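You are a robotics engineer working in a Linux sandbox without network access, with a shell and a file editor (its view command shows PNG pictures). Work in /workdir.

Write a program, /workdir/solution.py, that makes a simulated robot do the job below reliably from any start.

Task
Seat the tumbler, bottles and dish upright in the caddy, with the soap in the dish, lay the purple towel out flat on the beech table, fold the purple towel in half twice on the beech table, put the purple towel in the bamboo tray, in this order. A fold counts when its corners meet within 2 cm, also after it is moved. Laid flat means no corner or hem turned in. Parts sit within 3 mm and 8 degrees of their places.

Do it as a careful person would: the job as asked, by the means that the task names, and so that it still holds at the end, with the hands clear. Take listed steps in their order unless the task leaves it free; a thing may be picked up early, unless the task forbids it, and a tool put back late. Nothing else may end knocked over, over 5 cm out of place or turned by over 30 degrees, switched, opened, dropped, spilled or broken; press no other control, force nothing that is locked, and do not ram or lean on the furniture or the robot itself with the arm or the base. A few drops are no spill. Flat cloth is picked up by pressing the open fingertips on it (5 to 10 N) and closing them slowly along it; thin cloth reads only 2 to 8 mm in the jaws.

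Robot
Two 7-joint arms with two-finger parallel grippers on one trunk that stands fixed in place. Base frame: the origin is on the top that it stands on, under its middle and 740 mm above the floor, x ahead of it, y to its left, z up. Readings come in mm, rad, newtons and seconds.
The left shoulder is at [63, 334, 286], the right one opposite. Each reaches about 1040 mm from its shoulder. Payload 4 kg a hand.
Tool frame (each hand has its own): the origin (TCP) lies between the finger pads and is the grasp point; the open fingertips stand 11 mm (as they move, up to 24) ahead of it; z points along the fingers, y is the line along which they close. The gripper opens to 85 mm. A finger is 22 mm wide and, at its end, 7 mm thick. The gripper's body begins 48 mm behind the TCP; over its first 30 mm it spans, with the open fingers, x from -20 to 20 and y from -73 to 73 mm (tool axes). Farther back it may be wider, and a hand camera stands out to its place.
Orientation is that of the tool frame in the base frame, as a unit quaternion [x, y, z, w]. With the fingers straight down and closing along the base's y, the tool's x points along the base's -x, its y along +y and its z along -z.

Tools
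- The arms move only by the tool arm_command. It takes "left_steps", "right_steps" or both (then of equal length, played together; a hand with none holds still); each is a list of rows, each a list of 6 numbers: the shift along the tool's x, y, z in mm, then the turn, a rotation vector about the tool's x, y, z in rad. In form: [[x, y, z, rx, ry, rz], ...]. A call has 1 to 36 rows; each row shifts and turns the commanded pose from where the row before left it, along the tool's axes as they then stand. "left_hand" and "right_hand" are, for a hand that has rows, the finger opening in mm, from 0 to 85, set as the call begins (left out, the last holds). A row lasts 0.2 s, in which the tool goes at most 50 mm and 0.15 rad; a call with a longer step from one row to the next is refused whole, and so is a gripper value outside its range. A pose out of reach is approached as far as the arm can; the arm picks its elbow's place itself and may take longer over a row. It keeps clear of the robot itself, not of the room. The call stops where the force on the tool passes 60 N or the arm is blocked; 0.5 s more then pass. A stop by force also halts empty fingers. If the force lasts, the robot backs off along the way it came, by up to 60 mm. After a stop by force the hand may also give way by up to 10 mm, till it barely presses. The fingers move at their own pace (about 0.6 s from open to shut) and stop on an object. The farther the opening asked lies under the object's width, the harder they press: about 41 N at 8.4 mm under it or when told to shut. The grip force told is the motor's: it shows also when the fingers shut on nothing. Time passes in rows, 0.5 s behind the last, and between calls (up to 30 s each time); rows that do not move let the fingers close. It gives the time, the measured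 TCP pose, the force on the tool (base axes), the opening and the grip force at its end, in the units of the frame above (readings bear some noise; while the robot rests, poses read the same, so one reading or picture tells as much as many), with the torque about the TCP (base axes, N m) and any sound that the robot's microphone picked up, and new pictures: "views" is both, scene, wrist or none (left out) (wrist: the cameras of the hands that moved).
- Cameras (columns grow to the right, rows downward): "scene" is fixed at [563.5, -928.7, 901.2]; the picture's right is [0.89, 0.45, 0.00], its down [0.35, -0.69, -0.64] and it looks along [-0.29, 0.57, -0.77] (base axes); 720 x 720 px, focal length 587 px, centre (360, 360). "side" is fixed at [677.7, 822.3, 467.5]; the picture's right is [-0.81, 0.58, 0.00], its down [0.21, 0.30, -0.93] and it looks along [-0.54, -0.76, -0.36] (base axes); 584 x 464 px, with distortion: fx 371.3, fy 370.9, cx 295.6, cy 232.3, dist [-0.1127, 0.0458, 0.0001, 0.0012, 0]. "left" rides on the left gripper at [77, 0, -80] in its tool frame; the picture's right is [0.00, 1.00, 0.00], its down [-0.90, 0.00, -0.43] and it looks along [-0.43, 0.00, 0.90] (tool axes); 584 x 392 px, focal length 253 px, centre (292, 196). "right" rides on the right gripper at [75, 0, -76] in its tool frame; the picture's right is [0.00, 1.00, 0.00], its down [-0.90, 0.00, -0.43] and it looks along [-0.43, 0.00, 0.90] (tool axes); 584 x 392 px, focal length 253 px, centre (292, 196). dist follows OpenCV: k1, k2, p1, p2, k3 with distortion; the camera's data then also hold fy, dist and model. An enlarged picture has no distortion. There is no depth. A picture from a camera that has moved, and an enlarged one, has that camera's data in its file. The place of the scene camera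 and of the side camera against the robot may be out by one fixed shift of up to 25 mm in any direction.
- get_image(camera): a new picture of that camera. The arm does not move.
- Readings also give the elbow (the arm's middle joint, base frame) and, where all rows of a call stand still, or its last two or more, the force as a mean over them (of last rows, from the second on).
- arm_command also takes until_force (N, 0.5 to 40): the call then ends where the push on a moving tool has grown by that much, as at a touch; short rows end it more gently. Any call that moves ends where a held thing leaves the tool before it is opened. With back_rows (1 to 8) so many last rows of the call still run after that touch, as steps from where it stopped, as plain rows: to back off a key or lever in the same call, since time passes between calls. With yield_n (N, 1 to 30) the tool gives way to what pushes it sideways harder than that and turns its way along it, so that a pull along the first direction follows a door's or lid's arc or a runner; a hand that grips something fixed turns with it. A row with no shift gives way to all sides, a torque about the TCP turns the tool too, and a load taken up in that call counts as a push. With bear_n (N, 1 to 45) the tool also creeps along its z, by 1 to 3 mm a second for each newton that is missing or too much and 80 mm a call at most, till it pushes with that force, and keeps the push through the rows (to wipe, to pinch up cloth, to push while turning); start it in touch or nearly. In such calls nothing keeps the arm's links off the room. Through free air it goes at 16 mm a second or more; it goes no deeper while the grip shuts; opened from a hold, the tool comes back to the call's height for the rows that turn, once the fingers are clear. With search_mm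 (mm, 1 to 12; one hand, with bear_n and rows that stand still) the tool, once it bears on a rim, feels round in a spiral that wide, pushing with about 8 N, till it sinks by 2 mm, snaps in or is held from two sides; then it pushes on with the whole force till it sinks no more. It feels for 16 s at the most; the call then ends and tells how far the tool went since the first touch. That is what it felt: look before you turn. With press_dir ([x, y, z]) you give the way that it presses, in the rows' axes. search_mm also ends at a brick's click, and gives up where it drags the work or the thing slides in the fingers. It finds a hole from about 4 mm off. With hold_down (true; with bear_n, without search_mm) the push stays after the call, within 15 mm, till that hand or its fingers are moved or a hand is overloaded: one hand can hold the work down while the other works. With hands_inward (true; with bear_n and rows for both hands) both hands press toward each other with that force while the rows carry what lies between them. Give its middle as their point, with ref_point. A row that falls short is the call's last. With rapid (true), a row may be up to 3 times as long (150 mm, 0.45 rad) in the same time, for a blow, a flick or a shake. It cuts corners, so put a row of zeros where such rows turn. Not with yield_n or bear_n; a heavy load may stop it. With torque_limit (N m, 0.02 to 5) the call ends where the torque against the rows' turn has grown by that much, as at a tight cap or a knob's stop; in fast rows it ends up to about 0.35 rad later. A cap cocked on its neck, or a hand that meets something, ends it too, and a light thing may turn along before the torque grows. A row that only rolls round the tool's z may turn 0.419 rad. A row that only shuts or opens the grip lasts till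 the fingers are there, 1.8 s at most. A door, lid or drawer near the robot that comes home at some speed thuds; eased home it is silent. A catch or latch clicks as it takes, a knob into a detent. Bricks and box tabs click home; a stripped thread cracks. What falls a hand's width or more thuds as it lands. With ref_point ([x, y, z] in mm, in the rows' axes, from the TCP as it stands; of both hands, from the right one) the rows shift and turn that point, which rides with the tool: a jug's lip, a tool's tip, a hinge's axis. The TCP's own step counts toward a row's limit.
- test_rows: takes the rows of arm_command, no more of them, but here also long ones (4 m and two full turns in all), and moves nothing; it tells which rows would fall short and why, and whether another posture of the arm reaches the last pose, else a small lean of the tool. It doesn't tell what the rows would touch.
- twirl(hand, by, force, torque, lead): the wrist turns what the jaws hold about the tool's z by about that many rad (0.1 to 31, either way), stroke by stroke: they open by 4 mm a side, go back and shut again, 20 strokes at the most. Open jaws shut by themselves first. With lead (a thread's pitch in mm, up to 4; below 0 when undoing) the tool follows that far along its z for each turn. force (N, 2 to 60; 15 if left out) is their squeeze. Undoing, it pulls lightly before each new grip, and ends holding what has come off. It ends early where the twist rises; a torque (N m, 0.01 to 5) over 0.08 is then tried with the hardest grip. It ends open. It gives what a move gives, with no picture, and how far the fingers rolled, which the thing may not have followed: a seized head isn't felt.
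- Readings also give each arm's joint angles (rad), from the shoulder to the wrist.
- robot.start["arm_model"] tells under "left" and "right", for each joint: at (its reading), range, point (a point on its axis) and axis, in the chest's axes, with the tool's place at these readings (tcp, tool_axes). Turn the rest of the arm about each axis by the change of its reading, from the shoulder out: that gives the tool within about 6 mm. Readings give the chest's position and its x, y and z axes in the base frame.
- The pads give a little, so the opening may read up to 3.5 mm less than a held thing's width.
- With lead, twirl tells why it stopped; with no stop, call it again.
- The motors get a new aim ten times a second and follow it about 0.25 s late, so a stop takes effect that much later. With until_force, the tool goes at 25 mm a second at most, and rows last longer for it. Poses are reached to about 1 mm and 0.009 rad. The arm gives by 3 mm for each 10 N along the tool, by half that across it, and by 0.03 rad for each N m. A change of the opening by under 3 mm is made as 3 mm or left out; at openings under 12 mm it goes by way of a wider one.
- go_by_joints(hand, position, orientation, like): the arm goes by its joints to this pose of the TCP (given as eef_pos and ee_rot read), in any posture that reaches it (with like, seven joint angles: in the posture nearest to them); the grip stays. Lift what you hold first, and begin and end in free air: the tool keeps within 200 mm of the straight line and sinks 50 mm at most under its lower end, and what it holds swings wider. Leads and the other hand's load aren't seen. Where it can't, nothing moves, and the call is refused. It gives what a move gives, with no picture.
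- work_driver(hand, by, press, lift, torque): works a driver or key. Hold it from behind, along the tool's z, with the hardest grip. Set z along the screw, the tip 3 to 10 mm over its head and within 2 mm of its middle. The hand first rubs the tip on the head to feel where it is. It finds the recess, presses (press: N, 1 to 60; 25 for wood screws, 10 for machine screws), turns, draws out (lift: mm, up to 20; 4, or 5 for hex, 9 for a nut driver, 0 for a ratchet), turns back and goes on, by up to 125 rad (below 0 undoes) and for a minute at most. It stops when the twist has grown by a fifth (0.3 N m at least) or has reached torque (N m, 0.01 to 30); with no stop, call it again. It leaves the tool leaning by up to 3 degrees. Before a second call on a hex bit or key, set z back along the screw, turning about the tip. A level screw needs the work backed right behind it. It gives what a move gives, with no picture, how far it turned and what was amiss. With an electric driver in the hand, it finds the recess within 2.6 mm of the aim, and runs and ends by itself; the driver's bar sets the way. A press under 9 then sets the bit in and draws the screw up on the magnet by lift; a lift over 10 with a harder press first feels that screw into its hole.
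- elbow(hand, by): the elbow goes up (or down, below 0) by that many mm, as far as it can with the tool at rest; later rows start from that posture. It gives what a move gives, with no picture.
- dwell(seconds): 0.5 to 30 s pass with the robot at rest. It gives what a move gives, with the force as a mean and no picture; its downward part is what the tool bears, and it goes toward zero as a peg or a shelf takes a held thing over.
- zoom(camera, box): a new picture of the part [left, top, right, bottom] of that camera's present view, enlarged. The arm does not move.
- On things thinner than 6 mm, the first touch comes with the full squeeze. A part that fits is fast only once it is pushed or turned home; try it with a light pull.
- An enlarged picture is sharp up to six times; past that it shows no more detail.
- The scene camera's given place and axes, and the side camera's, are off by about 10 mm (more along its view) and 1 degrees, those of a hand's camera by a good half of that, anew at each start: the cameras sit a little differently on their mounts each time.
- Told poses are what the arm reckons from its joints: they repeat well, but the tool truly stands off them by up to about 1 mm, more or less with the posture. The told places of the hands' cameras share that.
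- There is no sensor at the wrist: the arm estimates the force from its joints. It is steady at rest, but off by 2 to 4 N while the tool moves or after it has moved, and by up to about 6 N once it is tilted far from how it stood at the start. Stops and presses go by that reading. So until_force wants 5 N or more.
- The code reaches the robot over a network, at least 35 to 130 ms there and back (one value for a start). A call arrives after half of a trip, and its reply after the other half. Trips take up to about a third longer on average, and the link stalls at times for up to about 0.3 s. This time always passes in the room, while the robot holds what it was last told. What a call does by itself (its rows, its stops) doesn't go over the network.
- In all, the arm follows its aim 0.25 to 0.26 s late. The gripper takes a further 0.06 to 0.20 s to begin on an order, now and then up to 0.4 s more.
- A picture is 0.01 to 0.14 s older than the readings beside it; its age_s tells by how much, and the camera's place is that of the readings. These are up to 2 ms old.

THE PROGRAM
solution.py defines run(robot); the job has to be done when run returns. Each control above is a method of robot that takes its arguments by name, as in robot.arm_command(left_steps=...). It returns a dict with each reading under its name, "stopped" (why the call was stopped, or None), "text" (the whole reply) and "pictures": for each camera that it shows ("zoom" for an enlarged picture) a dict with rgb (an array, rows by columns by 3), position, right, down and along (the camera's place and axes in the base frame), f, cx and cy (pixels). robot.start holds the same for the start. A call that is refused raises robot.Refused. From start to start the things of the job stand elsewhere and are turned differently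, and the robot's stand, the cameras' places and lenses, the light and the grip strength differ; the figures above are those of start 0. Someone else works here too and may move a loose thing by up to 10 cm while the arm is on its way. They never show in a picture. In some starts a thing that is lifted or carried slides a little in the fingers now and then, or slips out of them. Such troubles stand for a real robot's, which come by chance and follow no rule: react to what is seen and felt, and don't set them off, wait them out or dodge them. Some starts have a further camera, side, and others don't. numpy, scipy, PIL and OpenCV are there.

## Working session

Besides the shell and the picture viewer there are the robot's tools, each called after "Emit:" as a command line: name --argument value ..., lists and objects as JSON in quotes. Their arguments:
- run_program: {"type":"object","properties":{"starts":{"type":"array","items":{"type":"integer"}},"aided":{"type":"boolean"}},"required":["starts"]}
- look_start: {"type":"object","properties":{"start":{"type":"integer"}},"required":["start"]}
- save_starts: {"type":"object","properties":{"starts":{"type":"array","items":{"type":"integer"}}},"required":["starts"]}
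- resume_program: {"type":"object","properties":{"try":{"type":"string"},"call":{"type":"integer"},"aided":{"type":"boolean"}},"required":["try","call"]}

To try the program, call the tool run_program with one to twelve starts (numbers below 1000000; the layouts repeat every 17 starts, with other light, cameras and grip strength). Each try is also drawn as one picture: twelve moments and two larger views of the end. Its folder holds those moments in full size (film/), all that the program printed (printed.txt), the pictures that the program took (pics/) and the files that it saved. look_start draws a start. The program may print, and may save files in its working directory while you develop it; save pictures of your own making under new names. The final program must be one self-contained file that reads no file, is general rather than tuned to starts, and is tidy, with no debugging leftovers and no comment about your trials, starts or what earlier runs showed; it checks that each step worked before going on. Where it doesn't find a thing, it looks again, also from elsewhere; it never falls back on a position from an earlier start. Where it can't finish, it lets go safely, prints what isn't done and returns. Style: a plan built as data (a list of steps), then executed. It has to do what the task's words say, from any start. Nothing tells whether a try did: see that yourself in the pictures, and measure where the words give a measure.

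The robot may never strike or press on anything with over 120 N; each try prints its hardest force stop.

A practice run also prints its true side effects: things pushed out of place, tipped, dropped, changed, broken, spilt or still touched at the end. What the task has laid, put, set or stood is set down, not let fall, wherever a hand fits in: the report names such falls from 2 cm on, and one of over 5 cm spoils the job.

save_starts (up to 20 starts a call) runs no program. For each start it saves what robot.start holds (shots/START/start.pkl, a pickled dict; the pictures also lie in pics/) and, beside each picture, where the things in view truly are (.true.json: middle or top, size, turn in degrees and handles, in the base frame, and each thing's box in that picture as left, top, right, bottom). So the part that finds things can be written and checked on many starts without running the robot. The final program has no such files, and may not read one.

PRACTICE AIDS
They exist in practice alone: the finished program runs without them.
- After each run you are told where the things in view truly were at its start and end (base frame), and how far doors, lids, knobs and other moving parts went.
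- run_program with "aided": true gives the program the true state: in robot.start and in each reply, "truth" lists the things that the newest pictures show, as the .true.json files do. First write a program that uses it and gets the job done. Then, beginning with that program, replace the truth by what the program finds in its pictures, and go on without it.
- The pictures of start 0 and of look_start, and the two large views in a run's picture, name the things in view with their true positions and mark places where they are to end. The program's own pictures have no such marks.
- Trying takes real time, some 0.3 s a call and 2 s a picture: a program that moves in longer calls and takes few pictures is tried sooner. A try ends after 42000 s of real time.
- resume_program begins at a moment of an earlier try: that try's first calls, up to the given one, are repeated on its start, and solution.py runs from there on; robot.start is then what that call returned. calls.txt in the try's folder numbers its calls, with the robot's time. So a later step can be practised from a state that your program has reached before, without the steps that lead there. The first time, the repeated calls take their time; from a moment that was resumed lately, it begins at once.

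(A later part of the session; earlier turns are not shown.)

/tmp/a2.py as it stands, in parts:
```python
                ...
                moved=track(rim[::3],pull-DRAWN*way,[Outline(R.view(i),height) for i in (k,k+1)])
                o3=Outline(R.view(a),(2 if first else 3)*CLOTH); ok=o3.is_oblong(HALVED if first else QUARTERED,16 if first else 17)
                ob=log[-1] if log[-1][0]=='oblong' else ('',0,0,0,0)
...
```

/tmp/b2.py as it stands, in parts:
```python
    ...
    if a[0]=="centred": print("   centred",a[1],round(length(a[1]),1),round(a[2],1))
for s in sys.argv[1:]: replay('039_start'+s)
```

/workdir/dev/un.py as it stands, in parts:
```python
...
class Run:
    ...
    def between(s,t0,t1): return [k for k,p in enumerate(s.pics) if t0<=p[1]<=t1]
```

```bash
cd /workdir
cat dev/p3_towel.py
```

```text
# ---------------------------------------------------------------- seeing the towel

TOWEL_LONG, TOWEL_SHORT, CLOTH = 497., 300., 4.

# A convex corner of an outline: where it is, its angle, its index on the outline and the directions of its sides.
Corner = namedtuple('Corner', 'point angle index sides')


class Edge(namedtuple('Edge', 'start end whole')):
    """A straight stretch of an outline, with the cloth on its left; `whole` if it is a full side of the towel."""

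    @property
    def size(self):
        return length(self.end - self.start)

    @property
    def outward(self):
        return -across(unit(self.end - self.start))


def cloth_mask(view):
    """The patch of purplish pixels that holds the most surely purple ones."""
    red, green, blue = view.logs()
    sure = ndimage.binary_opening((red + blue - 2 * green > 0.3) & (blue > red - 0.05), iterations=2)
    likely = ndimage.binary_opening((red + blue - 2 * green > 0.22) & (blue > green - 0.02) & (red > green + 0.03))
    labels, _ = ndimage.label(sure | likely)
    areas = np.bincount(labels[sure], minlength=1)
    if areas.max() < 600:
        raise Trouble('the towel is not in view')
    return ndimage.binary_fill_holes(labels == areas.argmax())


def tip_ray(view, distance):
    """The line of sight to the middle of the lowest finger's length of a hanging cloth."""
    rays = view.ray(np.argwhere(cloth_mask(view))[:, ::-1])
    lowest = rays[np.argmin(rays[:, 2] / length(rays[:, :2]))]
    return unit(rays[length(rays - lowest) < 42 / distance].mean(axis=0))


def meeting_point(origins, rays):
    """The point nearest to some lines of sight, and its greatest distance from one of them."""
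    aside = np.eye(3) - np.einsum('ni,nj->nij', rays, rays)
    point = np.linalg.solve(aside.sum(axis=0), np.einsum('nij,nj->i', aside, origins))
    return point, length(np.einsum('nij,nj->ni', aside, point - origins)).max()


def shading_steps(image):
    """The sharp part of an image's slope along its rows."""
    return ndimage.gaussian_filter(image, 1.4, order=(0, 1)) - ndimage.gaussian_filter(image, (1.4, 4), order=(0, 1))


class Outline:
    """The outline of the purple cloth in a view, taken as lying at the given height."""

    SPACING = 2.

    def __init__(self, view, height=CLOTH):
        self.view, self.height = view, height
        contours, _ = cv2.findContours(cloth_mask(view).astype(np.uint8), cv2.RETR_EXTERNAL, cv2.CHAIN_APPROX_NONE)
        pixels = max(contours, key=len)[::-1, 0].astype(float)
        pixels = self._sharpened(ndimage.gaussian_filter1d(pixels, 1., axis=0, mode='wrap'))
        points = view.on_plane(pixels, height)[:, :2]
        if cross(points, np.roll(points, -1, axis=0)).sum() < 0:
            points = points[::-1]
        points = np.vstack([points, points[:1]])
        arc = np.r_[0, np.cumsum(length(np.diff(points, axis=0)))]
        self.points = np.array([np.interp(np.arange(0, arc[-1], self.SPACING), arc, c) for c in points.T]).T
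        self.seen = view.clear(view.pixel(lifted(self.points, height)))
        moments = cv2.moments(self.points.astype(np.float32))
        self.area = moments['m00']
        self.middle = np.array([moments['m10'], moments['m01']]) / self.area

    def _sharpened(self, pixels):
        """Moves each outline pixel to where the colour changes most."""
        rgb = cv2.GaussianBlur(self.view.rgb.astype(np.float32), (0, 0), 0.8)
        tint = (rgb[..., 2] - rgb[..., 1]) / (rgb.sum(axis=2) + 30)
        normal = across(unit(np.roll(pixels, -2, axis=0) - np.roll(pixels, 2, axis=0)))
        offsets = np.arange(-3, 3.1, 0.5)
        change = np.abs(np.gradient(sample(tint, pixels[:, None] + offsets[:, None] * normal[:, None]), axis=1)) ** 2
        shift = change @ offsets / (change.sum(axis=1) + 1e-9)
        return pixels + ndimage.gaussian_filter1d(shift, 1., mode='wrap')[:, None] * normal

    def along(self, index, start, stop):
        """Indices of the outline from `start` to `stop` mm past an index (before it, where negative)."""
        steps = np.arange(abs(start), abs(stop) + 1, self.SPACING) * np.sign(stop) / self.SPACING
        return (index + steps.astype(int)) % len(self.points)

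    def inward(self, index, span=50):
        """The direction that halves the outline's angle at an index."""
        ends = self.points[[self.along(index, span, span)[0], self.along(index, span, -span)[0]]]
        back, ahead = unit(ends - self.points[index])[::-1]
        return direction(bearing(ahead) + (bearing(back) - bearing(ahead)) % 360 / 2)

    def depth(self, point):
        """How far inside the outline a point lies."""
        return cv2.pointPolygonTest(self.points.astype(np.float32), tuple(map(float, point)), True)

    def corners(self, least, most):
        """Sharp convex corners with straight edges."""
        before, after = (np.roll(self.points, k, axis=0) - self.points for k in (12, -12))
        bend = np.degrees(np.arctan2(cross(after, before), np.sum(after * before, axis=1))) % 360
        found = []
        for index in np.flatnonzero((bend == ndimage.minimum_filter1d(bend, 25, mode='wrap')) & (bend < 135)):
            sides = [self.along(index, 8, reach) for reach in (50, -50)]
            if not all(self.seen[side].all() for side in sides):
                continue
            lines = [fit_line(self.points[side]) for side in sides]
            (p, u, rough_u), (q, v, rough_v) = lines
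            angle = np.degrees(np.arccos(np.clip(u @ v, -1, 1)))
            if not least < angle < most or max(rough_u, rough_v) > 2.:
                continue
            point = p + u * cross(q - p, v) / cross(u, v)
            if length(point - self.points[index]) < 9:
                found.append(Corner(point, angle, index, (u, v)))
        return found

    def straight_run(self, index, way, tolerance=10.):
        """Where the outline stops running straight from an index, forward or back (way 1 or -1)."""
        indices = self.along(index, 8, way * 540)
        for count in range(20, len(indices), 2):
            points = self.points[indices[:count]]
            chord = unit(points[-1] - points[0])
            if np.abs(cross(chord, points - points[0])).max() > tolerance or not self.seen[indices[count]]:
                break
        return self.points[indices[count - 6]]

    def seam(self, start, way):
        """How sharply the shading steps across the line from a point on, as it does along the edge of an upper layer."""
        grid = start + np.arange(30, 110, 2)[:, None, None] * way + np.arange(-16, 16, 0.5)[:, None] * across(way)
        shade = sample(self.view.logs(0.6).mean(axis=0), self.view.pixel(lifted(grid, self.height + CLOTH)))
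        return np.median(np.abs(shading_steps(shade)).max(axis=1))

    def edges(self):
        """The straight stretches that begin at a square corner and are long enough to hold the towel by."""
        corners, found = self.corners(75, 105), []
        for corner, way in product(corners, (1, -1)):
            end = self.straight_run(corner.index, way)
            mates = [c.point for c in corners if length(c.point - end) < 30]
            end = mates[0] if mates else end
            size = length(end - corner.point)
            whole = bool(mates) and min(abs(size - TOWEL_LONG), abs(size - TOWEL_SHORT)) < 15
            if size > 190:
                found.append(Edge(*(corner.point, end)[::way], whole))
        return found

    def rectangle(self):
        """The least rectangle round the outline: middle, direction of its side nearest to x, and its two sizes."""
        middle, sizes, angle = cv2.minAreaRect(self.points.astype(np.float32))
        quarters = round(angle / 90)
        return np.array(middle), direction(angle - 90 * quarters), np.array(sizes[::-1] if quarters % 2 else sizes)

    def quadrangle(self):
        """Where the lines along the four sides meet: the rear right corner, then on round to the left."""
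        middle, way, sizes = self.rectangle()
        local, lines = (self.points - middle) @ np.column_stack([way, across(way)]), []
        for axis, sign in ((0, -1), (1, -1), (0, 1), (1, 1)):
            side = (sign * local[:, axis] > 0) & (np.abs(local[:, 1 - axis]) < sizes[1 - axis] / 2 - 30)
            lines.append(fit_line(self.points[side])[:2])
        return np.array([p + u * cross(q - p, v) / cross(u, v) for (p, u), (q, v) in zip(lines, lines[1:] + lines[:1])])

    def is_oblong(self, sizes, leeway, slack):
        """Whether the outline is a rectangle of these sizes, the first along x, with all its corners out.
        The slack counts twice for nicks in the rim, since a pinch may leave a lasting one."""
        if not self.seen.all() or np.abs(self.rectangle()[2] - sizes).max() > 40:
            return False
        corners = self.quadrangle()
        sides = np.roll(corners, -1, axis=0) - corners
        strays = np.abs([cross(unit(side), self.points - corner) for side, corner in zip(sides, corners)]).min(axis=0)
        NOTE('oblong', length(sides), np.diff(length(corners[:2] - corners[2:])), strays.max(), np.array([-self.depth(c) for c in corners]))
        warp = max(np.abs(length(sides) - np.tile(sizes, 2)).max(), np.ptp(length(corners[:2] - corners[2:])) / 2.5)
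        nick = max(strays.max(), *(-self.depth(corner) - 2 for corner in corners))
        return warp < leeway + slack and nick < leeway + 2 * slack


def track(points, shift, outlines):
    """Points of a cloth's rim have slid by about `shift`: returns a function that tells where any point has gone."""
    middle = points.mean(axis=0)
    shown = [outline.view.clear(outline.view.pixel(lifted(points + shift, outline.height)), 12) for outline in outlines]

    def moved(change, what):
        return middle + shift + change[:2] + (what - middle) @ turn((0, 0, change[2]))[:2, :2].T

    def misses(change):
        depths = [outline.depth(point) for outline, use in zip(outlines, shown) for point in moved(change, points[use])]
        return np.r_[depths, change / (10, 10, 2)]

    def slopes(change):
        return np.column_stack([misses(change + step) - misses(change - step) for step in np.eye(3)]) / 2

    change = np.zeros(3)
    for scale in (15, 3):
        change = least_squares(misses, change, slopes, loss='cauchy', f_scale=scale).x
    NOTE('track', change, np.sum(shown, axis=1), np.mean(np.abs(misses(change)) < 3))
    return partial(moved, change)


def layer_corners(view, corner, sides, height, stagger):
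    """The corners of a folded cloth's layers in a close view from above, measured along `sides`, the top layer's first.
    Its edges are the innermost sharp steps in the shading; other layers show as tips of the outline, and a hidden one
    is taken to end `stagger` short of them along the first side."""
    scale, slants = np.arange(-20, 80, 0.5), np.arange(-0.3, 0.31, 0.02)
    grid = np.stack(np.meshgrid(scale, scale, indexing='ij'), axis=-1)
    pixels = view.pixel(lifted(corner + grid @ sides, height))
    cloth, shade = sample(cloth_mask(view).astype(float), pixels) > 0.5, sample(view.logs(0.6).mean(axis=0), pixels)
    shade[~ndimage.binary_erosion(cloth, iterations=2, border_value=1)] = np.median(shade[cloth]) - 0.6
    rows, edges = np.flatnonzero(np.abs(scale - 35) < 18), []
    for image in (shade.T, shade):
        lines = np.arange(len(scale))[:, None, None] + slants[:, None] * (rows - rows.mean())
        strength = np.abs(sample(shading_steps(image), np.stack(np.broadcast_arrays(lines, rows), axis=-1)).mean(axis=-1))
        first = max(np.flatnonzero(strength.max(axis=1) > 0.011).max() - 10, 0)
        line, slant = np.unravel_index(strength[first:].argmax(), strength[first:].shape)
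        edges.append((scale[first + line] - 35 * slants[slant], slants[slant]))
    (a, slant_a), (b, slant_b) = edges
    tips = [grid[cloth][np.argmin(grid[cloth] @ direction(angle))] for angle in range(20, 71, 10)]
    points = np.vstack([np.linalg.solve([[1, -slant_a], [-slant_b, 1]], [a, b]), *tips, tips[3] + (stagger, 0)])
    NOTE('spread', points[0], np.unique(points[1:], axis=0).tolist())
    return points


def fit_line(points):
    """A point of the best line, its direction from the first point to the last, and the points' scatter about it."""
    middle = points.mean(axis=0)
    way = np.linalg.svd(points - middle, full_matrices=False)[2][0]
    way = way * np.sign(way @ (points[-1] - points[0]))
    return middle, way, cross(way, points - middle).std()


# ---------------------------------------------------------------- handling the towel

FINGERTIP = 23.     # ahead of the TCP
PINCH_OPENING, PINCH_FORCE, HEM_INSET = 60, 9, 42.
STACK_OPENING, TOP_LAYER_OPENING = 80, 50
STACK_SLIDE = 48.
DRAWN = 30.     # how far a pinch at an edge draws the cloth in
HALVED, QUARTERED = (247., 300.), (249., 153.)
CORNERS_APART = 19.5
ROCK, STROKE = 5., 24.
TRAY_INSIDE, TRAY_FLOOR = np.array([288., 188.]), 6.
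UPRIGHT = np.zeros(2)
FLAT_REAR = 64.
HANG_X, HANG_Y, HANG_HEIGHT, TIP_HEIGHT = 440., -50., 775., 240.

# A fold carries the edge between the `near` corners (the right hand's, then the left's) over onto the `far` ones. The
# hands pinch at `grips` and let go at `aims`, each given as (inward from its corner, along the edge toward the left hand).
# `fullness` shapes their arc. The outer layer of the second fold has the longer way round and falls short; the first
# fold is laid a little askew, which shares that out between the upper and the lower half of the stack.
Fold = namedtuple('Fold', 'layers near far opening grips aims fullness')
FIRST_FOLD = Fold(1, (1, 2), (0, 3), 60, ((24.5, 16), (24.5, -16)), ((65, 2), (66, -19)),
                  (0.96, 0.85, 0.9, 0.8, 0.8, 1))
SECOND_FOLD = Fold(2, (2, 3), (1, 0), STACK_OPENING, ((28, 28), (28, -16)), ((73.5, 32), (73.5, -11)),
                   (0.96, 0.92, 0.9, 0.93, 0.97, 1))


def fingertip(pose):
    return pose.position + FINGERTIP * pose.axes[:, 2]


def level(hand, position, roll, tilt=90., swing=0.):
    """A pose that points toward the other arm's side, with the camera below (roll 0) or above (roll 180)."""
    return Pose(np.array(position, float), 180 + swing + SIDE[hand] * (90 - roll), tilt * direction(swing - 90 * SIDE[hand]))


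def from_the_front(hang, x, y):
    """Legs that hang a cloth down before the table and draw it over the front edge till the hands are at (x, y)."""
    up = [(TABLE_FRONT - 30, y, hang + 45)] + 4 * [(TABLE_FRONT + 55, y, hang + 45)] + [(TABLE_FRONT + 55, y, hang - 50)]
    out = [(TABLE_FRONT + 40 - hang + slope * share * hang, y, share * hang)
           for share, slope in ((0.7, 0.85), (0.47, 0.7), (0.24, 0.6))]
    return up, out + [(x + 50, y, CLOTH + 36), (x - 3, y, CLOTH + 24), (x, y, CLOTH + 8)]


def with_a_sweep(hang, start, end):
    """Legs that hang a cloth over `start`, brush its hem along the table, and draw it down till the hands are at `end`."""
    start, end = np.array(start, float), np.array(end, float)
    way = unit(end - start)
< truncated lines 276-592 >
...HT):
        """Plans to pinch the towel across the line through two points and to carry it along legs of places;
        `final` is then the bearing from the right hand to the left."""
        first = final + wrap(2 * (bearing(points[1] - points[0]) - final)) / 2
        middle = np.mean(points, axis=0)
        legs = [([(np.array(place[:2]), place[2], final) for place in places], UPRIGHT) for places in legs]
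        legs[0][0][:0] = [(middle, lift, first)] if lift else []
        down = [(middle, z, first) for z in (200, 50, thickness - 1)]
        return self.plan_abreast(length(points[1] - points[0]), (down, tip), *legs, holding=holding)

    def take(self, plan, holding=None, **pinching):
        """Carries out the first two legs of a plan: the pinch and the lift."""
        if not plan:
            raise Trouble('the hands cannot take this hold')
        if not holding:
            self.park_both()
        self.pinch({hand: path for hand, path in plan[0].items() if hand != holding}, **pinching)
        self.carry(plan[1], rest=3)

    def drape(self, plan, follow, **taking):
        self.take(plan, **taking)
        self.carry(plan[2], step=30)
        self.release(HANDS, PINCH_OPENING + 10, follow)

    # ---- laying flat

    def hem_points(self, outline, edge):
        """The places nearest to an edge's ends where both fingers land on cloth that lies on the table."""
        along, inward, points = unit(edge.end - edge.start), -edge.outward, []
        for end, way in ((edge.start, along), (edge.end, -along)):
            for distance in range(16, 130, 4):
                rim = outline.points[np.argmin(length(outline.points - end - distance * way)
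                                               + 3 * np.abs((outline.points - end) @ way - distance))]
                point = rim + HEM_INSET * inward
                fingers = [point + k * PINCH_OPENING / 2 * inward for k in (-1, 1)]
                if outline.depth(fingers[1]) > 12 and all(self.is_free(f, 0) for f in fingers):
                    points.append(point)
                    break
        return points if len(points) == 2 and length(points[1] - points[0]) > 165 else None

    def plan_lay(self, points, edge):
        """Plans to hang the towel from a short edge and lay it out along x, with that hem hanging over the table's front."""
        along = unit(edge.end - edge.start)
        y = self.flat_y + np.sign(along[1]) * ((np.mean(points, axis=0) - (edge.start + edge.end) / 2) @ along)
        hang = TOWEL_LONG - HEM_INSET - PINCH_OPENING / 2
        return self.plan_hold(points, 90, with_a_sweep(hang, (115, max(y, -80)), (TABLE_FRONT + 20, y)))

    def draw_back(self, edge):
        """Presses two fingertips on the towel near its rear edge and slides it into its place."""
        arms, along = self.arms, unit(edge.start - edge.end)
        down, back = {}, {}
        for hand in HANDS:
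            start = (edge.start + edge.end) / 2 - 35 * across(along) + 100 * SIDE[hand] * along
            end = np.array([FLAT_REAR + 35, self.flat_y + 100 * SIDE[hand]])
            last = arms.reachable(hand, (*end, CLOTH + 4), 180, lean=np.array([-15., 0.]), ahead=FINGERTIP)
            down[hand] = [last._replace(position=last.position + (*(start - end), rise)) for rise in (150, 40, 2)]
            back[hand] = np.r_[end - start, 0]
        self.park_both()
        arms.move(down, openings={hand: 0 for hand in HANDS})
        arms.grip({hand: 0 for hand in HANDS}, rows=2, bear_n=8)
        arms.move({hand: arms.pose(hand)._replace(position=arms.position(hand) + back[hand]) for hand in HANDS},
                  step=10, bear_n=8)
        self.rise(HANDS)

    def spread(self):
        """Brings the towel a stage nearer to lying flat, by the means that suits how it lies."""
        outline = self.outline()
        edges = [edge for edge in outline.edges() if edge.size < TOWEL_SHORT + 25 and outline.area > 90000]
        NOTE('edges', *[(e.start.round().tolist(), e.end.round().tolist(), e.whole) for e in edges])
        self.slack = min(self.slack + 0.3, 4.)
        self.expect(330, self.flat_y)
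        self.folded &= outline.area < 85000
        for edge in edges:
            if (edge.whole and edge.outward[0] < -0.9 and max(edge.start[0], edge.end[0]) > FLAT_REAR + 12
                    and outline.points[:, 0].max() > TABLE_FRONT + 5):
                return self.draw_back(edge)
        for edge in sorted(edges, key=lambda e: -2 * e.whole - e.size / 1000 - 1.2 * e.outward[0]):
            points = self.lays < 2 and self.hem_points(outline, edge)
            plan = points and self.plan_lay(points, edge)
            if plan:
                self.lays += 1
                return self.drape(plan, (30, 0))
        return self.open_up(outline)

    def is_flat(self):
        outline = self.outline()
        return (outline.is_oblong((TOWEL_LONG, TOWEL_SHORT - 3), 7, self.slack)
                and outline.points[:, 0].max() < TABLE_FRONT + 12)

    # ---- folding

    def fold_over(self, fold, pull=(0., 0.)):
        """Pinches an edge, draws the towel along by `pull`, and lays the edge where the opposite one is then seen."""
        arms, height = self.arms, fold.layers * CLOTH
        outline = self.outline(height)
        near, far = outline.quadrangle()[[fold.near, fold.far], :]
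        way, line = unit(np.mean(far - near, axis=0)), unit(far[1] - far[0])
        points, goals, drawn = near + np.dot(fold.grips, (way, line)), far + np.dot(fold.aims, (-way, line)), pull - DRAWN * way
        start, end = points.mean(axis=0) + pull, goals.mean(axis=0) + drawn
        crease, radius = (start + end) / 2, length(end - start) / 2
        arc = [(*(crease - share * radius * np.cos(angle) * way), share * radius * np.sin(angle) + rise)
               for angle, share, rise in zip(np.radians([30, 60, 90, 120, 150, 180]), fold.fullness,
                                             np.linspace(2 * height, 11 * fold.layers + 12, 6))]
        plan = self.plan_hold(points, bearing(line), (arc[:3], arc[3:]), height, lift=0, tip=2.5 * fold.layers * way)
        self.expect(*(crease + radius * way * 0.65))
        self.take(plan, opening=fold.opening, force=PINCH_FORCE + fold.layers - 1)
        rim = outline.points[(outline.points - far[1]) @ way > -45]
        moved = track(rim[::3], drawn, [Outline(arms.view(hand), height) for hand in HANDS])
        if fold.layers > 1:     # a thick pinch has gathered a longer hem
            goals[1] -= np.clip(4 * (arms.opening(LEFT) - 9), 0, 14) * way
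        shifts = {hand: np.r_[goal - fingertip(plan[2][hand][-1])[:2], 0] for hand, goal in zip((RIGHT, LEFT), moved(goals))}
        NOTE('far', *moved(far), 'shifts', *shifts.values())
        self.carry({hand: [offset(pose, shifts[hand]) for pose in plan[2][hand]] for hand in HANDS}, step=20)
        self.folded, self.lays = True, 0
        self.overhang = np.inf
        self.brush_open(way, {LEFT: 11 * fold.layers + 1, RIGHT: 15 * fold.layers - 3})
        laid = self.outline(1.5 * height + 2).quadrangle()[fold.far, :]
        NOTE('overhang', *(laid - moved(far)))
        self.overhang = length(laid - moved(far))[fold.layers - 1:].max()

    def brush_open(self, way, tops):
        """Lets go of the hem that the pinch has turned up, and turns it down like a page with the shut fingers."""
        arms = self.arms
        arms.grip({hand: PINCH_OPENING for hand in HANDS}, rows=2)
        poses = arms.poses()

        def stroke(*stations):
            return {hand: [arms.reachable(hand, (*(fingertip(pose)[:2] + ahead * way), tops[hand] + rise), pose.yaw,
                                          lean=pose.lean, ahead=FINGERTIP)
                           for ahead, rise in stations] for hand, pose in poses.items()}
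        arms.move(stroke((0, 47), (-33, 47)), step=25)
        LOOK(arms)
        arms.grip({hand: 0 for hand in HANDS})
        arms.move(stroke((-33, 1), (-5, 1), (25, 8), (50, 11), (85, 7)), step=10)
        LOOK(arms)
        self.rise(HANDS)

    def fold_lengthwise(self):
        """Folds the front half back, after drawing the towel so far forward that the fold comes to lie near the table's edge."""
        rear, self.stagger = self.outline().quadrangle()[[0, 3]].mean(axis=0), 0.
        self.fold_over(FIRST_FOLD, (TABLE_FRONT - HALVED[0] - DRAWN - 30, self.fold_y) - rear)

    def is_halved(self):
        outline = self.outline(2 * CLOTH)
        return (outline.is_oblong(HALVED, 16, self.slack) and outline.points[:, 1].max() < self.high - 28
                and self.overhang < CORNERS_APART - 1
                and all(self.corner_gap(index, 2 * CLOTH) < CORNERS_APART for index in (3, 0)))

    def fold_across(self):
        """Folds the left half onto the right, and draws the top layer out if it falls short."""
        self.stagger = np.ptp(self.corners[0][:-1, 0])
        inset = np.array([(0, 0), (0, np.clip(self.corners[3][:-1, 1].max(), 0, 12))])     # to catch both layers well
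        self.fold_over(SECOND_FOLD._replace(grips=SECOND_FOLD.grips - inset, aims=SECOND_FOLD.aims - inset))
        for _ in range(3):
            if not (self.lies_quartered() and CORNERS_APART - 1 < self.corner_gap(0, 4 * CLOTH) < 40):
                break
            self.draw_out(0, 4 * CLOTH)

    def lies_quartered(self):
        return self.overhang < CORNERS_APART - 3 and self.outline(3 * CLOTH).is_oblong(QUARTERED, 17, self.slack)

    def is_quartered(self):
        return self.lies_quartered() and self.corner_gap(0, 4 * CLOTH) < CORNERS_APART

    # ---- where the corners meet

    def corner_frame(self, index, height):
        """A corner of the folded towel's outline, numbered as in its quadrangle, and the directions of its two sides."""
        corners = self.outline(height).quadrangle()
        return corners[index], unit(corners[[(index + 1) % 4, index - 1]] - corners[index])

    def corner_gap(self, index, height):
        """Looks straight down on a corner, and returns the greatest distance between the layers' corners there."""
        if index not in self.corners:
            arms, (corner, sides) = self.arms, self.corner_frame(index, height)
            hand, lean = self.onlooker(self.outline(height).middle), np.array([0., 12.])
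            place = np.r_[corner, 330] - tool_axes(270, lean) @ arms.lenses[hand].origin
            arms.move({hand: arms.reachable(hand, place, 270, lean=lean), OTHER[hand]: self.park(OTHER[hand])},
                      openings={hand: WIDE_OPEN}, rest=1)
            view = arms.view(hand, lifted(corner + (30 + 50 * CUBE[:, :2]) @ sides, height))
            self.corners[index] = layer_corners(view, corner, sides, height, self.stagger)
            NOTE('corner', index, corner + self.corners[index][0] @ sides)
        return length(self.corners[index][:, None] - self.corners[index]).max()

    def draw_out(self, index, height):
        """Walks the top layer toward the corner that lies farthest from its own. The hand rests on its outer finger
        while the inner one gathers some cloth, and then on the inner one while the outer spreads that out."""
        arms, (corner, sides), (top, *others) = self.arms, self.corner_frame(index, height), self.corners[index]
        short = unit(max(others - top, key=length))
        way, spot = unit(short @ sides), corner + (top + 18 + PINCH_OPENING / 2 * np.abs(short)) @ sides
        hand = self.onlooker(self.outline(height).middle)
        yaw = easier_yaw(hand, spot, bearing(way) + 90)

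        def rocked(point, angle):
            return arms.reachable(hand, point, yaw, across(way), angle * way, FINGERTIP)
        self.expect(*self.spot)
        arms.move({hand: [rocked((*spot, 1.5 * height + rise), -ROCK) for rise in (120, 12, -4)]}, openings={hand: PINCH_OPENING})
        for angle, opening, slide in ((-ROCK, PINCH_OPENING - STROKE, STROKE / 2), (ROCK, PINCH_OPENING, STROKE / 4)):
            arms.move({hand: rocked(fingertip(arms.pose(hand)), angle)}, rest=2, bear_n=8)
            arms.move({hand: offset(arms.pose(hand), np.r_[slide * way, 0])}, rest=2, openings={hand: opening}, bear_n=8)
        self.rise([hand])

    # ---- into the tray

    def put_in(self):
        """Pinches the folded towel along its last fold, and draws it down into the tray with its hems trailing."""
        middle, along, sizes = self.outline(4 * CLOTH).rectangle()
        self.park_both()
        self.find_tray()
        centre, axis, aside = self.tray.position[:2], self.tray.axes[:2, 0], self.tray.axes[:2, 1]
        spot = middle + (sizes[1] / 2 - 55 - STACK_SLIDE) * across(along)
        legs = [[(*(centre + y * aside), z) for y, z in leg] for leg in ([(-62, 105)], [(-56, 78), (-38, 56), (-14, 38), (-4, 31)])]
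        plans = (self.plan_hold(spot + np.outer((-apart, apart), along), bearing(sign * axis), legs, 4 * CLOTH + 2)
                 for apart, sign in product((85, 95, 105), (1, -1)))
        plan = next(filter(None, plans), [])
        self.expect(*middle)
        self.take(plan, opening=STACK_OPENING, force=PINCH_FORCE + 3, slide=np.r_[-STACK_SLIDE * across(along), 0])
        self.expect(*centre)
        self.carry(plan[2], step=10)
        self.smooth_out(aside)

    def smooth_out(self, aside):
        """Tips the ridge that the hands hold over toward the hems, which slides the top layer out over the others.
        The finger on that side then pins the hems, and the other draws the ridge out toward the fold."""
        arms, poses = self.arms, self.arms.poses()

        def pin(angle, opening):
            """From the TCP to the tip of the finger that pins."""
            tipping = turn(np.r_[-angle * across(aside), 0])
            return tipping @ np.r_[-(opening / 2 + 3.5) * aside, -finger_reach(opening)]

        def tipped(before, after, shift):
            return {hand: Pose(arms.position(hand) + pin(*before) - pin(*after) + shift, pose.yaw, pose.lean + after[0] * aside)
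                    for hand, pose in poses.items()}
        self.carry(tipped((0, 18), (25, 18), (*(-13 * aside), 4)), swing=5)
        self.carry(tipped((25, 18), (50, 18), (*(-12 * aside), -10)), swing=5)
        arms.grip({hand: 0 for hand in HANDS}, rows=3, bear_n=PINCH_FORCE + 3)
        stages = (50, 18), (50, 36), (50, 54), (25, 54), (0, 54), (0, STACK_OPENING)
        for before, after in zip(stages, stages[1:]):
            with suppress(Slip):
                arms.move(tipped(before, after, (*-aside, -2)), step=6, swing=5, rest=1,
                          openings={hand: after[1] for hand in HANDS}, bear_n=PINCH_FORCE + 3)
        self.rise(HANDS)

    def is_in_tray(self):
        outline = self.outline(TRAY_FLOOR + 3 * CLOTH)
        NOTE('in tray', *outline.rectangle(), outline.area)
        return (self.within_tray(outline.points, -4) and np.abs(outline.rectangle()[2] - QUARTERED).max() < 40
                and self.overhang < CORNERS_APART - 3 and self.corner_gap(0, TRAY_FLOOR + 4 * CLOTH) < CORNERS_APART)
```

```bash
cd /workdir; sed -i 's/039_start/041_start/' /tmp/a2.py /tmp/b2.py; (timeout 200 python3 /tmp/a2.py 111 114 2>&1 | cut -c1-250) & (timeout 200 python3 /tmp/b2.py 112 2>&1 | cut -c1-250) ; wait; cat runs/041_start111/printed.txt | tail -20; cat runs/041_start114/printed.txt | tail -30
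```

```text
112 90 True 1 dish [-0.3  0.   0.5] a0.8 
   centred [-0.6  1.2] 1.4 2.6
112 122 True 2 dish [ 0.1 -0.1  1.1] a0.9  soap [0.  0.3 1.4] a0.6 
   centred [-0.3  0.8] 0.9 2.9
112 162 True 3 dish [-0.1 -0.   0.6] a0.9  soap [0.2 0.3 1. ] a0.5 
   centred [-0.2  2.9] 2.9 3.2
112 208 True 4 dish [-0.2  1.3  1.9] a2.0  soap [-0.2  1.9  1.1] a0.6 
   centred [0.2 2.3] 2.3 3.5
112 240 True 5 dish [-0.3  1.5  1.3] a1.8  soap [0.  2.2 0.5] a0.7 
   centred [-0.1  3.1] 3.1 3.8
112 269 True 6 dish [0.1 1.3 1.3] a2.3  soap [0.5 2.  1.4] a0.6 
   centred [0.4 2.1] 2.2 4.0
112 581 True 6 dish [0.1 1.4 1.2] a1.8  soap [-0.1  2.2  0.1] a0.5 
111 67 err TypeError("Outline.is_oblong() missing 1 required positional argument: 'slack'")
111 72 err TypeError("Outline.is_oblong() missing 1 required positional argument: 'slack'")
111 124 err TypeError("Outline.is_oblong() missing 1 required positional argument: 'slack'")
111 129 err TypeError("Outline.is_oblong() missing 1 required positional argument: 'slack'")
114 94 err TypeError("Outline.is_oblong() missing 1 required positional argument: 'slack'")
114 99 err TypeError("Outline.is_oblong() missing 1 required positional argument: 'slack'")
114 161 err TypeError("Outline.is_oblong() missing 1 required positional argument: 'slack'")
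114 177 err TypeError("Outline.is_oblong() missing 1 required positional argument: 'slack'")
114 191 err TypeError("Outline.is_oblong() missing 1 required positional argument: 'slack'")
114 196 err TypeError("Outline.is_oblong() missing 1 required positional argument: 'slack'")
16 s, done: calibrate the hand cameras
58 s, done: find the caddy and its parts
88 s, done: seat part 1 of 6 in the caddy
125 s, done: seat part 2 of 6 in the caddy
156 s, done: seat part 3 of 6 in the caddy
185 s, done: seat part 4 of 6 in the caddy
218 s, done: seat part 5 of 6 in the caddy
247 s, done: seat part 6 of 6 in the caddy
255 s, done: find the tray
422 s, done: lay the towel out flat
463 s, done: fold the towel in half
Step "lay the towel out flat": no two opposite corners were caught
920 s, done: lay the towel out flat
962 s, done: fold the towel in half
996 s, done: fold the towel in half again
1052 s, done: put the towel in the tray
1055 s, done: free the view of the caddy
1060 s, done: see that the parts still sit in the caddy
1063 s, done: take the hands clear
The job is done.
17 s, done: calibrate the hand cameras
85 s, done: find the caddy and its parts
121 s, done: seat part 1 of 6 in the caddy
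161 s, done: seat part 2 of 6 in the caddy
198 s, done: seat part 3 of 6 in the caddy
242 s, done: seat part 4 of 6 in the caddy
278 s, done: seat part 5 of 6 in the caddy
Step "seat part 6 of 6 in the caddy": the hand finds no way to move the bottle
376 s, done: seat part 6 of 6 in the caddy
384 s, done: find the tray
556 s, done: lay the towel out flat
599 s, done: fold the towel in half
670 s, done: fold the towel in half again
Step "lay the towel out flat": no corner lies next to the held one
Step "lay the towel out flat": no two opposite corners were caught
1211 s, done: lay the towel out flat
1462 s, done: lay the towel out flat
1662 s, done: lay the towel out flat
1704 s, done: fold the towel in half
1737 s, done: fold the towel in half again
1793 s, done: put the towel in the tray
1796 s, done: free the view of the caddy
1802 s, done: see that the parts still sit in the caddy
1805 s, done: take the hands clear
The job is done.
```

```bash
cd /workdir; sed -i 's/16 if first else 17)/16 if first else 17,2.)/' /tmp/a2.py; timeout 300 python3 /tmp/a2.py 109 110 111 112 113 114 115 116 117 118 2>&1 | grep -v " err " | cut -c1-220; ls runs/041_start111 runs/041_start111/film
```

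```text
110 F1 c 264 track [-14, 7, -1] 0.89 over [[1, -11], [1, -1]] oblong True [248, 295, 243, 301] [-1] 7 [10, 1, 0, 5] zoom
        corner 3 gap 7.2 top [8, 3] tips [[0, 4], [1, 4]]
        corner 0 gap 13.0 top [12, 1] tips [[3, 6], [4, 6], [13, 0], [14, 0]]
110 F2 c 284 track [6, -4, 2] 1.0 over [[1, -7], [6, -21]] oblong True [245, 151, 255, 161] [3] 5 [7, 4, 5, 5] NO ZOOM
110 F1 c 605 track [-11, 6, -1] 1.0 over [[1, -14], [0, -1]] oblong True [245, 298, 246, 307] [-4] 8 [11, 2, 0, 6] zoom
        corner 3 gap 11.4 top [12, 4] tips [[0, 6], [1, 5], [2, 4]]
        corner 0 gap 7.6 top [9, 7] tips [[4, 10], [5, 9], [10, 6]]
110 F2 c 624 track [2, -8, 0] 0.96 over [[2, -10], [4, -18]] oblong True [244, 157, 252, 160] [10] 4 [2, 4, 6, 6] NO ZOOM
110 F1 c 703 track [-14, 5, -1] 0.96 over [[-2, -8], [2, -2]] oblong True [242, 297, 247, 303] [-4] 4 [1, 3, 0, 6] zoom
        corner 3 gap 11.2 top [11, 1] tips [[1, 5], [2, 4], [10, -1]]
        corner 0 gap 3.1 top [4, 3] tips [[1, 2], [2, 2]]
110 F2 c 722 track [1, -6, 0] 1.0 over [[-1, 2], [-4, -1]] oblong True [245, 153, 248, 161] [4] 5 [4, 7, 4, 5] zoom
110 F1 c 823 track [-8, 7, -1] 1.0 over [[2, -14], [-6, -1]] oblong True [241, 300, 249, 308] [-1] 9 [5, 3, 3, 12] zoom
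        corner 3 gap 15.2 top [12, 1] tips [[2, 11], [14, 1]]
        corner 0 gap 8.0 top [2, 4] tips [[0, 12], [4, 8], [4, 8], [5, 7]]
110 F2 c 842 track [6, -4, 1] 1.0 over [[-3, 2], [-4, 2]] oblong True [244, 152, 247, 162] [1] 4 [4, 1, 5, 4] zoom
111 F1 c 228 track [-11, 6, 0] 1.0 over [[-1, -11], [6, -1]] oblong True [243, 297, 245, 305] [-8] 3 [4, 3, 2, 4] zoom
        corner 3 gap 7.1 top [7, 0] tips [[0, 2], [2, 1]]
        corner 0 gap 2.2 top [1, 7] tips [[1, 5], [2, 4]]
111 F2 c 247 track [7, -6, 1] 0.96 over [[13, -17], [18, -67]] oblong True [246, 162, 251, 162] [-9] 12 [11, 14, 7, 6] NO ZOOM
111 F1 c 484 track [-15, 6, -1] 0.98 over [[1, -9], [1, -2]] oblong True [250, 297, 244, 301] [-1] 8 [10, -1, 0, 6] zoom
        corner 3 gap 13.7 top [6, 0] tips [[0, 4], [12, -1]]
        corner 0 gap 17.3 top [21, 6] tips [[4, 8], [4, 8], [4, 7]]
111 F2 c 503 track [1, -5, 0] 0.98 over [[-1, -5], [-3, 4]] oblong True [254, 156, 249, 158] [16] 8 [6, 11, 4, 6] zoom
112 F1 c 230 track [-10, 5, 0] 1.0 over [[-2, -12], [1, 1]] oblong True [238, 298, 244, 308] [-10] 3 [2, 2, 4, 3] zoom
        corner 3 gap 18.6 top [19, 1] tips [[0, 2], [1, 2]]
        corner 0 gap 2.3 top [-1, 6] tips [[-2, 4]]
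112 F2 c 249 track [8, -8, 3] 0.9 over [[4, -6], [-2, 3]] oblong True [245, 157, 245, 162] [7] 3 [5, 4, 4, 4] zoom
113 F1 c 242 track [-12, 6, 1] 1.0 over [[1, -13], [1, 0]] oblong True [244, 295, 245, 307] [-12] 5 [9, 1, 2, 5] zoom
        corner 3 gap 9.6 top [7, 2] tips [[-2, 4], [-2, 2], [0, 2]]
        corner 0 gap 6.1 top [5, 10] tips [[2, 14], [6, 9], [6, 8]]
113 F2 c 261 track [13, -4, 3] 0.98 over [[3, 4], [-3, -15]] oblong True [254, 154, 248, 160] [-7] 11 [12, 2, 5, 4] zoom
114 F1 c 297 track [-12, 4, 0] 1.0 over [[1, -10], [1, 0]] oblong True [244, 297, 244, 306] [-7] 6 [8, 2, 3, 4] zoom
        corner 3 gap 8.5 top [9, 4] tips [[0, 3], [2, 2]]
        corner 0 gap 5.8 top [5, 9] tips [[3, 10], [5, 6], [6, 6]]
114 F2 c 316 track [5, -5, 0] 1.0 over [[-2, -5], [-11, 3]] oblong True [254, 153, 249, 162] [8] 7 [6, 8, 4, 7] zoom
114 F1 c 621 track [-16, 7, 1] 0.97 over [[5, -14], [-4, -1]] oblong True [244, 297, 249, 310] [-3] 8 [5, 1, 4, 10] zoom
        corner 3 gap 21.9 top [19, -1] tips [[0, 8], [16, -2]]
114 F1 c 717 track [-13, 7, 0] 0.98 over [[-5, -16], [2, 1]] oblong True [241, 298, 243, 312] [-13] 4 [2, 2, 6, 6] zoom
        corner 3 gap 21.4 top [19, -3] tips [[2, 4], [22, -3]]
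114 F1 c 798 track [-12, 4, 0] 1.0 over [[1, -8], [2, 0]] oblong True [240, 304, 246, 304] [-1] 4 [6, 3, 3, 3] zoom
        corner 3 gap 10.8 top [11, 4] tips [[0, 2], [0, 2]]
        corner 0 gap 1.5 top [3, 11] tips [[2, 10], [2, 10]]
114 F2 c 817 track [7, -6, 2] 1.0 over [[-3, -16], [-6, -12]] oblong True [245, 157, 255, 156] [4] 7 [5, 4, 6, 4] zoom
115 F1 c 332 track [-11, 11, 0] 0.98 over [[3, -15], [-7, -5]] oblong True [242, 299, 249, 307] [-5] 8 [4, 2, 3, 9] zoom
        corner 3 gap 16.4 top [15, -1] tips [[1, 8], [2, 7], [12, -2]]
        corner 0 gap 3.0 top [-1, 3] tips [[2, 3], [2, 2]]
115 F2 c 351 track [12, -6, 1] 0.98 over [[-1, 3], [-3, 3]] oblong True [245, 153, 243, 160] [3] 4 [2, 4, 4, 4] zoom
116 F1 c 251 track [-4, 9, -1] 1.0 over [[4, -17], [-2, -2]] oblong True [244, 299, 244, 312] [-11] 3 [3, 2, 4, 4] zoom
        corner 3 gap 14.0 top [13, 2] tips [[0, 3], [0, 2], [0, 2]]
        corner 0 gap 0.7 top [2, 7] tips [[2, 8], [2, 7]]
116 F2 c 270 track [12, -2, 1] 0.98 over [[0, -5], [-6, 1]] oblong True [250, 153, 247, 163] [8] 6 [8, 4, 2, 6] zoom
117 F1 c 342 track [-17, 5, 0] 0.97 over [[3, -16], [1, 1]] oblong True [245, 296, 245, 311] [-2] 4 [5, 2, 0, 5] zoom
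        corner 3 gap 18.6 top [19, 1] tips [[0, 2], [0, 2]]
        corner 0 gap 2.6 top [5, 5] tips [[6, 4], [6, 2]]
117 F2 c 361 track [12, -4, 2] 0.98 over [[-2, -3], [-7, 7]] oblong True [250, 156, 248, 157] [6] 6 [7, 4, 4, 5] zoom
118 F1 c 248 track [-6, 8, 0] 0.92 over [[4, -12], [0, -2]] oblong True [245, 298, 245, 305] [-4] 5 [7, 2, 0, 6] zoom
        corner 3 gap 12.6 top [14, 1] tips [[1, 2]]
        corner 0 gap 10.7 top [4, 7] tips [[1, 11], [5, 2], [6, 2]]
118 F2 c 267 track [12, -4, 3] 0.98 over [[-2, -8], [-5, 1]] oblong True [248, 153, 248, 165] [13] 6 [4, 7, 2, 8] zoom
runs/041_start111:
calls.txt
film
film.png
pics
printed.txt
solution.py

runs/041_start111/film:
00_0s.png
01_49s.png
02_88s.png
03_123s.png
04_173s.png
05_245s.png
06_345s.png
07_479s.png
08_663s.png
09_774s.png
10_907s.png
11_1063s.png
```

```bash
cd /workdir; python3 - <<'E'
exec(open('/workdir/dev/un.py').read())
for s,t0 in ((111,920),(114,1662)):
    R=Run(f'041_start{s}')
    for k in R.between(t0,t0+150):
        n,t,f,j=R.pics[k]; print(s,k,n,round(t,1),os.path.basename(f),np.round(j['position']))
E
sed -n 276,330p dev/p3_towel.py
```

```text
111 124 475 938.1 527_left.png [547.  -6. 280.]
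111 125 476 938.2 528_right.png [ 547. -114.  281.]
111 126 484 957.6 537_right.png [425.  38. 450.]
111 127 486 959.7 539_zoom.png [287.  91. 325.]
111 128 488 962.4 541_zoom.png [ 283. -209.  327.]
111 129 494 976.3 547_left.png [379. -24. 193.]
111 130 495 976.4 548_right.png [570. -23. 193.]
111 131 503 992.9 556_right.png [398.  16. 450.]
111 132 505 995.9 558_zoom.png [ 283. -180.  327.]
111 133 508 1002.5 561_left.png [379. 432. 420.]
111 134 510 1004.0 563_left.png [379. 322. 420.]
111 135 528 1049.7 582_left.png [378. 381. 450.]
111 136 530 1051.9 584_zoom.png [252. 203. 331.]
111 137 533 1058.2 587_zoom.png [ 484. -506.  319.]
111 138 535 1059.9 589_zoom.png [ 402. -381.  320.]
114 190 783 1662.0 845_right.png [330.  39. 449.]
114 191 789 1681.5 852_left.png [548.  -2. 281.]
114 192 790 1681.7 853_right.png [ 547. -110.  282.]
114 193 798 1699.6 861_right.png [426.  44. 446.]
114 194 800 1701.8 863_zoom.png [284.  89. 334.]
114 195 802 1704.5 865_zoom.png [ 283. -212.  334.]
114 196 808 1717.7 871_left.png [377. -21. 196.]
114 197 809 1717.9 872_right.png [571. -24. 195.]
114 198 817 1735.0 880_right.png [398.  20. 449.]
114 199 819 1737.3 882_zoom.png [ 284. -203.  334.]
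114 200 822 1744.0 885_left.png [382. 412. 421.]
114 201 824 1745.8 887_left.png [382. 300. 419.]
114 202 842 1790.7 906_left.png [381. 360. 448.]
114 203 844 1793.2 908_zoom.png [264. 170. 332.]
114 204 847 1799.9 911_zoom.png [ 390. -493.  320.]
114 205 849 1801.7 913_zoom.png [ 338. -359.  321.]
    return ([(*(start + 60 * way), hang + 50), (*start, hang + 35)],
            [(*(start + 100 * way), hang - 35), (*(end - 30 * way), CLOTH + 36), (*(end + 3 * way), CLOTH + 24), (*end, CLOTH + 8)])


class TowelWork:
    """Works the towel in the free lane of the table between the caddy (at y = low) and the tray (at y = high)."""

    def __init__(self, arms):
        self.arms, self.tray = arms, None
        self.low = self.high = self.middle = self.flat_y = self.fold_y = 0.
        self.spot, self.view = None, None       # where the towel is expected, and its picture if it has lain still since
        self.corners = {}                       # where its layers' corners were seen in that time
        self.hangs = self.lays = 0              # how often it has been hung up, and laid out since then
        self.folded = False
        self.overhang = 0.                      # how far the last fold juts out over the corners that it hides
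        self.stagger = 0.                       # how far apart the corners were that the second fold covers
        self.slack = 0.                         # added to what the checks allow, as the tries go by

    # ---- looking

    def mark_out(self, caddy):
        """Finds the tray and the lane, and has the hands keep off the caddy from now on."""
        self.low = caddy.place(CUBE * caddy.kind.size / 2)[:, 1].max()
        self.arms.move({RIGHT: self.arms.reachable(RIGHT, (400, self.low - 100, 330), 180)})
        self.arms.obstacles = np.vstack([TRUNK_SHAPE] + [balls(*caddy.place([(-110, 0, z), (110, 0, z)]), 42) for z in (14, 64)])
        self.find_tray()
        self.spot = (330, self.flat_y)

    def find_tray(self):
        """Looks for the tray where it was last seen, then from further places."""
        arms, views = self.arms, []
        first = self.tray.position[:2] if self.tray else np.array([390., 250.])
        for shifts in (((0, 70), (0, -40)), ((-60, 230), (40, -170))):
            for shift in shifts:
                arms.move({LEFT: arms.reachable(LEFT, (*(first + shift), 340), 270)}, openings={LEFT: WIDE_OPEN}, rest=1)
                views.append(arms.view(LEFT))
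            tray, share = find_rims(TRAY, views)
            NOTE('tray', tray.position, bearing(tray.axes[:, 0]), share)
            if share > 0.5:
                break
        else:
            raise Trouble('the tray was not found')
        self.tray = Thing(TRAY, tray.position * (1, 1, 0), turn((0, 0, wrap(2 * bearing(tray.axes[:, 0])) / 2)))
        self.high = self.tray.points[:, 1].min() - 3
        self.middle = (self.low + self.high) / 2
        self.flat_y = float(np.clip(-60., self.low + 180, self.high - 165))
        self.fold_y = float(np.clip(-50., self.low + 230, self.high - 192))

    def has_lane(self):
        return self.tray is not None and self.high - self.low > TOWEL_SHORT + 40

    def park(self, hand):
        return self.arms.reachable(hand, (400, self.middle + 340 * SIDE[hand], 330), 180)

    def park_both(self):
```

```bash
cd /workdir; python3 - <<'E'
import cv2, numpy as np
def im(s,n):
    a=cv2.imread(f'runs/041_start{s}/pics/{n}'); return cv2.resize(a,(400,int(400*a.shape[0]/a.shape[1])))
def pad(a): 
    o=np.zeros((400,400,3),np.uint8); o[:min(400,a.shape[0])]=a[:400]; return o
r1=np.hstack([pad(im(111,n)) for n in ('539_zoom.png','541_zoom.png','558_zoom.png','584_zoom.png')])
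r2=np.hstack([pad(im(114,n)) for n in ('863_zoom.png','865_zoom.png','882_zoom.png','908_zoom.png')])
cv2.imwrite('/tmp/fa.png',np.vstack([r1,r2]))
E
cat dev/p4_plan.py
```

```text
# ---------------------------------------------------------------- the plan

# A step of the job. `is_done` checks its result, and `recover` frees the hands after trouble. A step that
# `builds_on` the one before needs that one's result to hold when it is tried again.
Step = namedtuple('Step', 'name act is_done recover tries builds_on', defaults=[False])
SETBACKS = (Trouble, ArithmeticError, LookupError, ValueError, cv2.error)     # the others come of useless pictures
TIME_LIMIT = 3000.    # seconds
CALIBRATION_SPOTS = {RIGHT: np.array([350., -480., 380.]), LEFT: np.array([380., 60., 380.])}


def make_plan(arms):
    caddy, towel = CaddyWork(arms), TowelWork(arms)
    return [
        Step('calibrate the hand cameras', partial(arms.calibrate, CALIBRATION_SPOTS), arms.is_calibrated, arms.lift_clear, 3),
        Step('find the caddy and its parts', caddy.measure_up, caddy.is_measured, arms.lift_clear, 3),
        *[Step(f'seat part {count} of 6 in the caddy', caddy.seat_next, partial(caddy.has_seated, count), caddy.recover, 12)
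          for count in range(1, 7)],
        Step('find the tray', lambda: towel.mark_out(caddy.caddy), towel.has_lane, arms.lift_clear, 3),
        Step('lay the towel out flat', towel.spread, towel.is_flat, towel.put_down, 60),
        Step('fold the towel in half', towel.fold_lengthwise, towel.is_halved, towel.put_down, 8, builds_on=True),
        Step('fold the towel in half again', towel.fold_across, towel.is_quartered, towel.put_down, 8, builds_on=True),
        Step('put the towel in the tray', towel.put_in, towel.is_in_tray, towel.put_down, 6, builds_on=True),
        Step('free the view of the caddy', towel.park_both, towel.is_parked, arms.lift_clear, 3),
        Step('see that the parts still sit in the caddy', caddy.look_over, partial(caddy.has_seated, 6), caddy.recover, 4),
        Step('take the hands clear', towel.park_both, towel.is_parked, arms.lift_clear, 3)]


def holds(step):
    try:
        return step.is_done()
    except SETBACKS as trouble:
        print(f'Check of "{step.name}": {trouble}')
        return False


def execute(plan, clock):
    """Carries out the steps, each till its check holds. Returns those that could not be done."""
    index, tries = 0, Counter()
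    while index < len(plan) and tries[index] < plan[index].tries and clock() < TIME_LIMIT:
        step = plan[index]
        tries[index] += 1
        try:
            step.act()
        except SETBACKS as trouble:
            print(f'Step "{step.name}": {trouble}')
            NOTE('TROUBLE', trouble)
            with suppress(*SETBACKS):
                step.recover()
        if holds(step):
            print(f'{clock():.0f} s, done: {step.name}')
            index += 1
            continue
        while plan[index].builds_on and not holds(plan[index - 1]):
            index -= 1
    return plan[index:]


def run(robot):
    arms = Arms(robot)
    undone = execute(make_plan(arms), lambda: arms.state['time'])
    if undone:
        arms.lift_clear()
        print('Not done: ' + '; '.join(step.name for step in undone) + '.')
    else:
        print('The job is done.')
```

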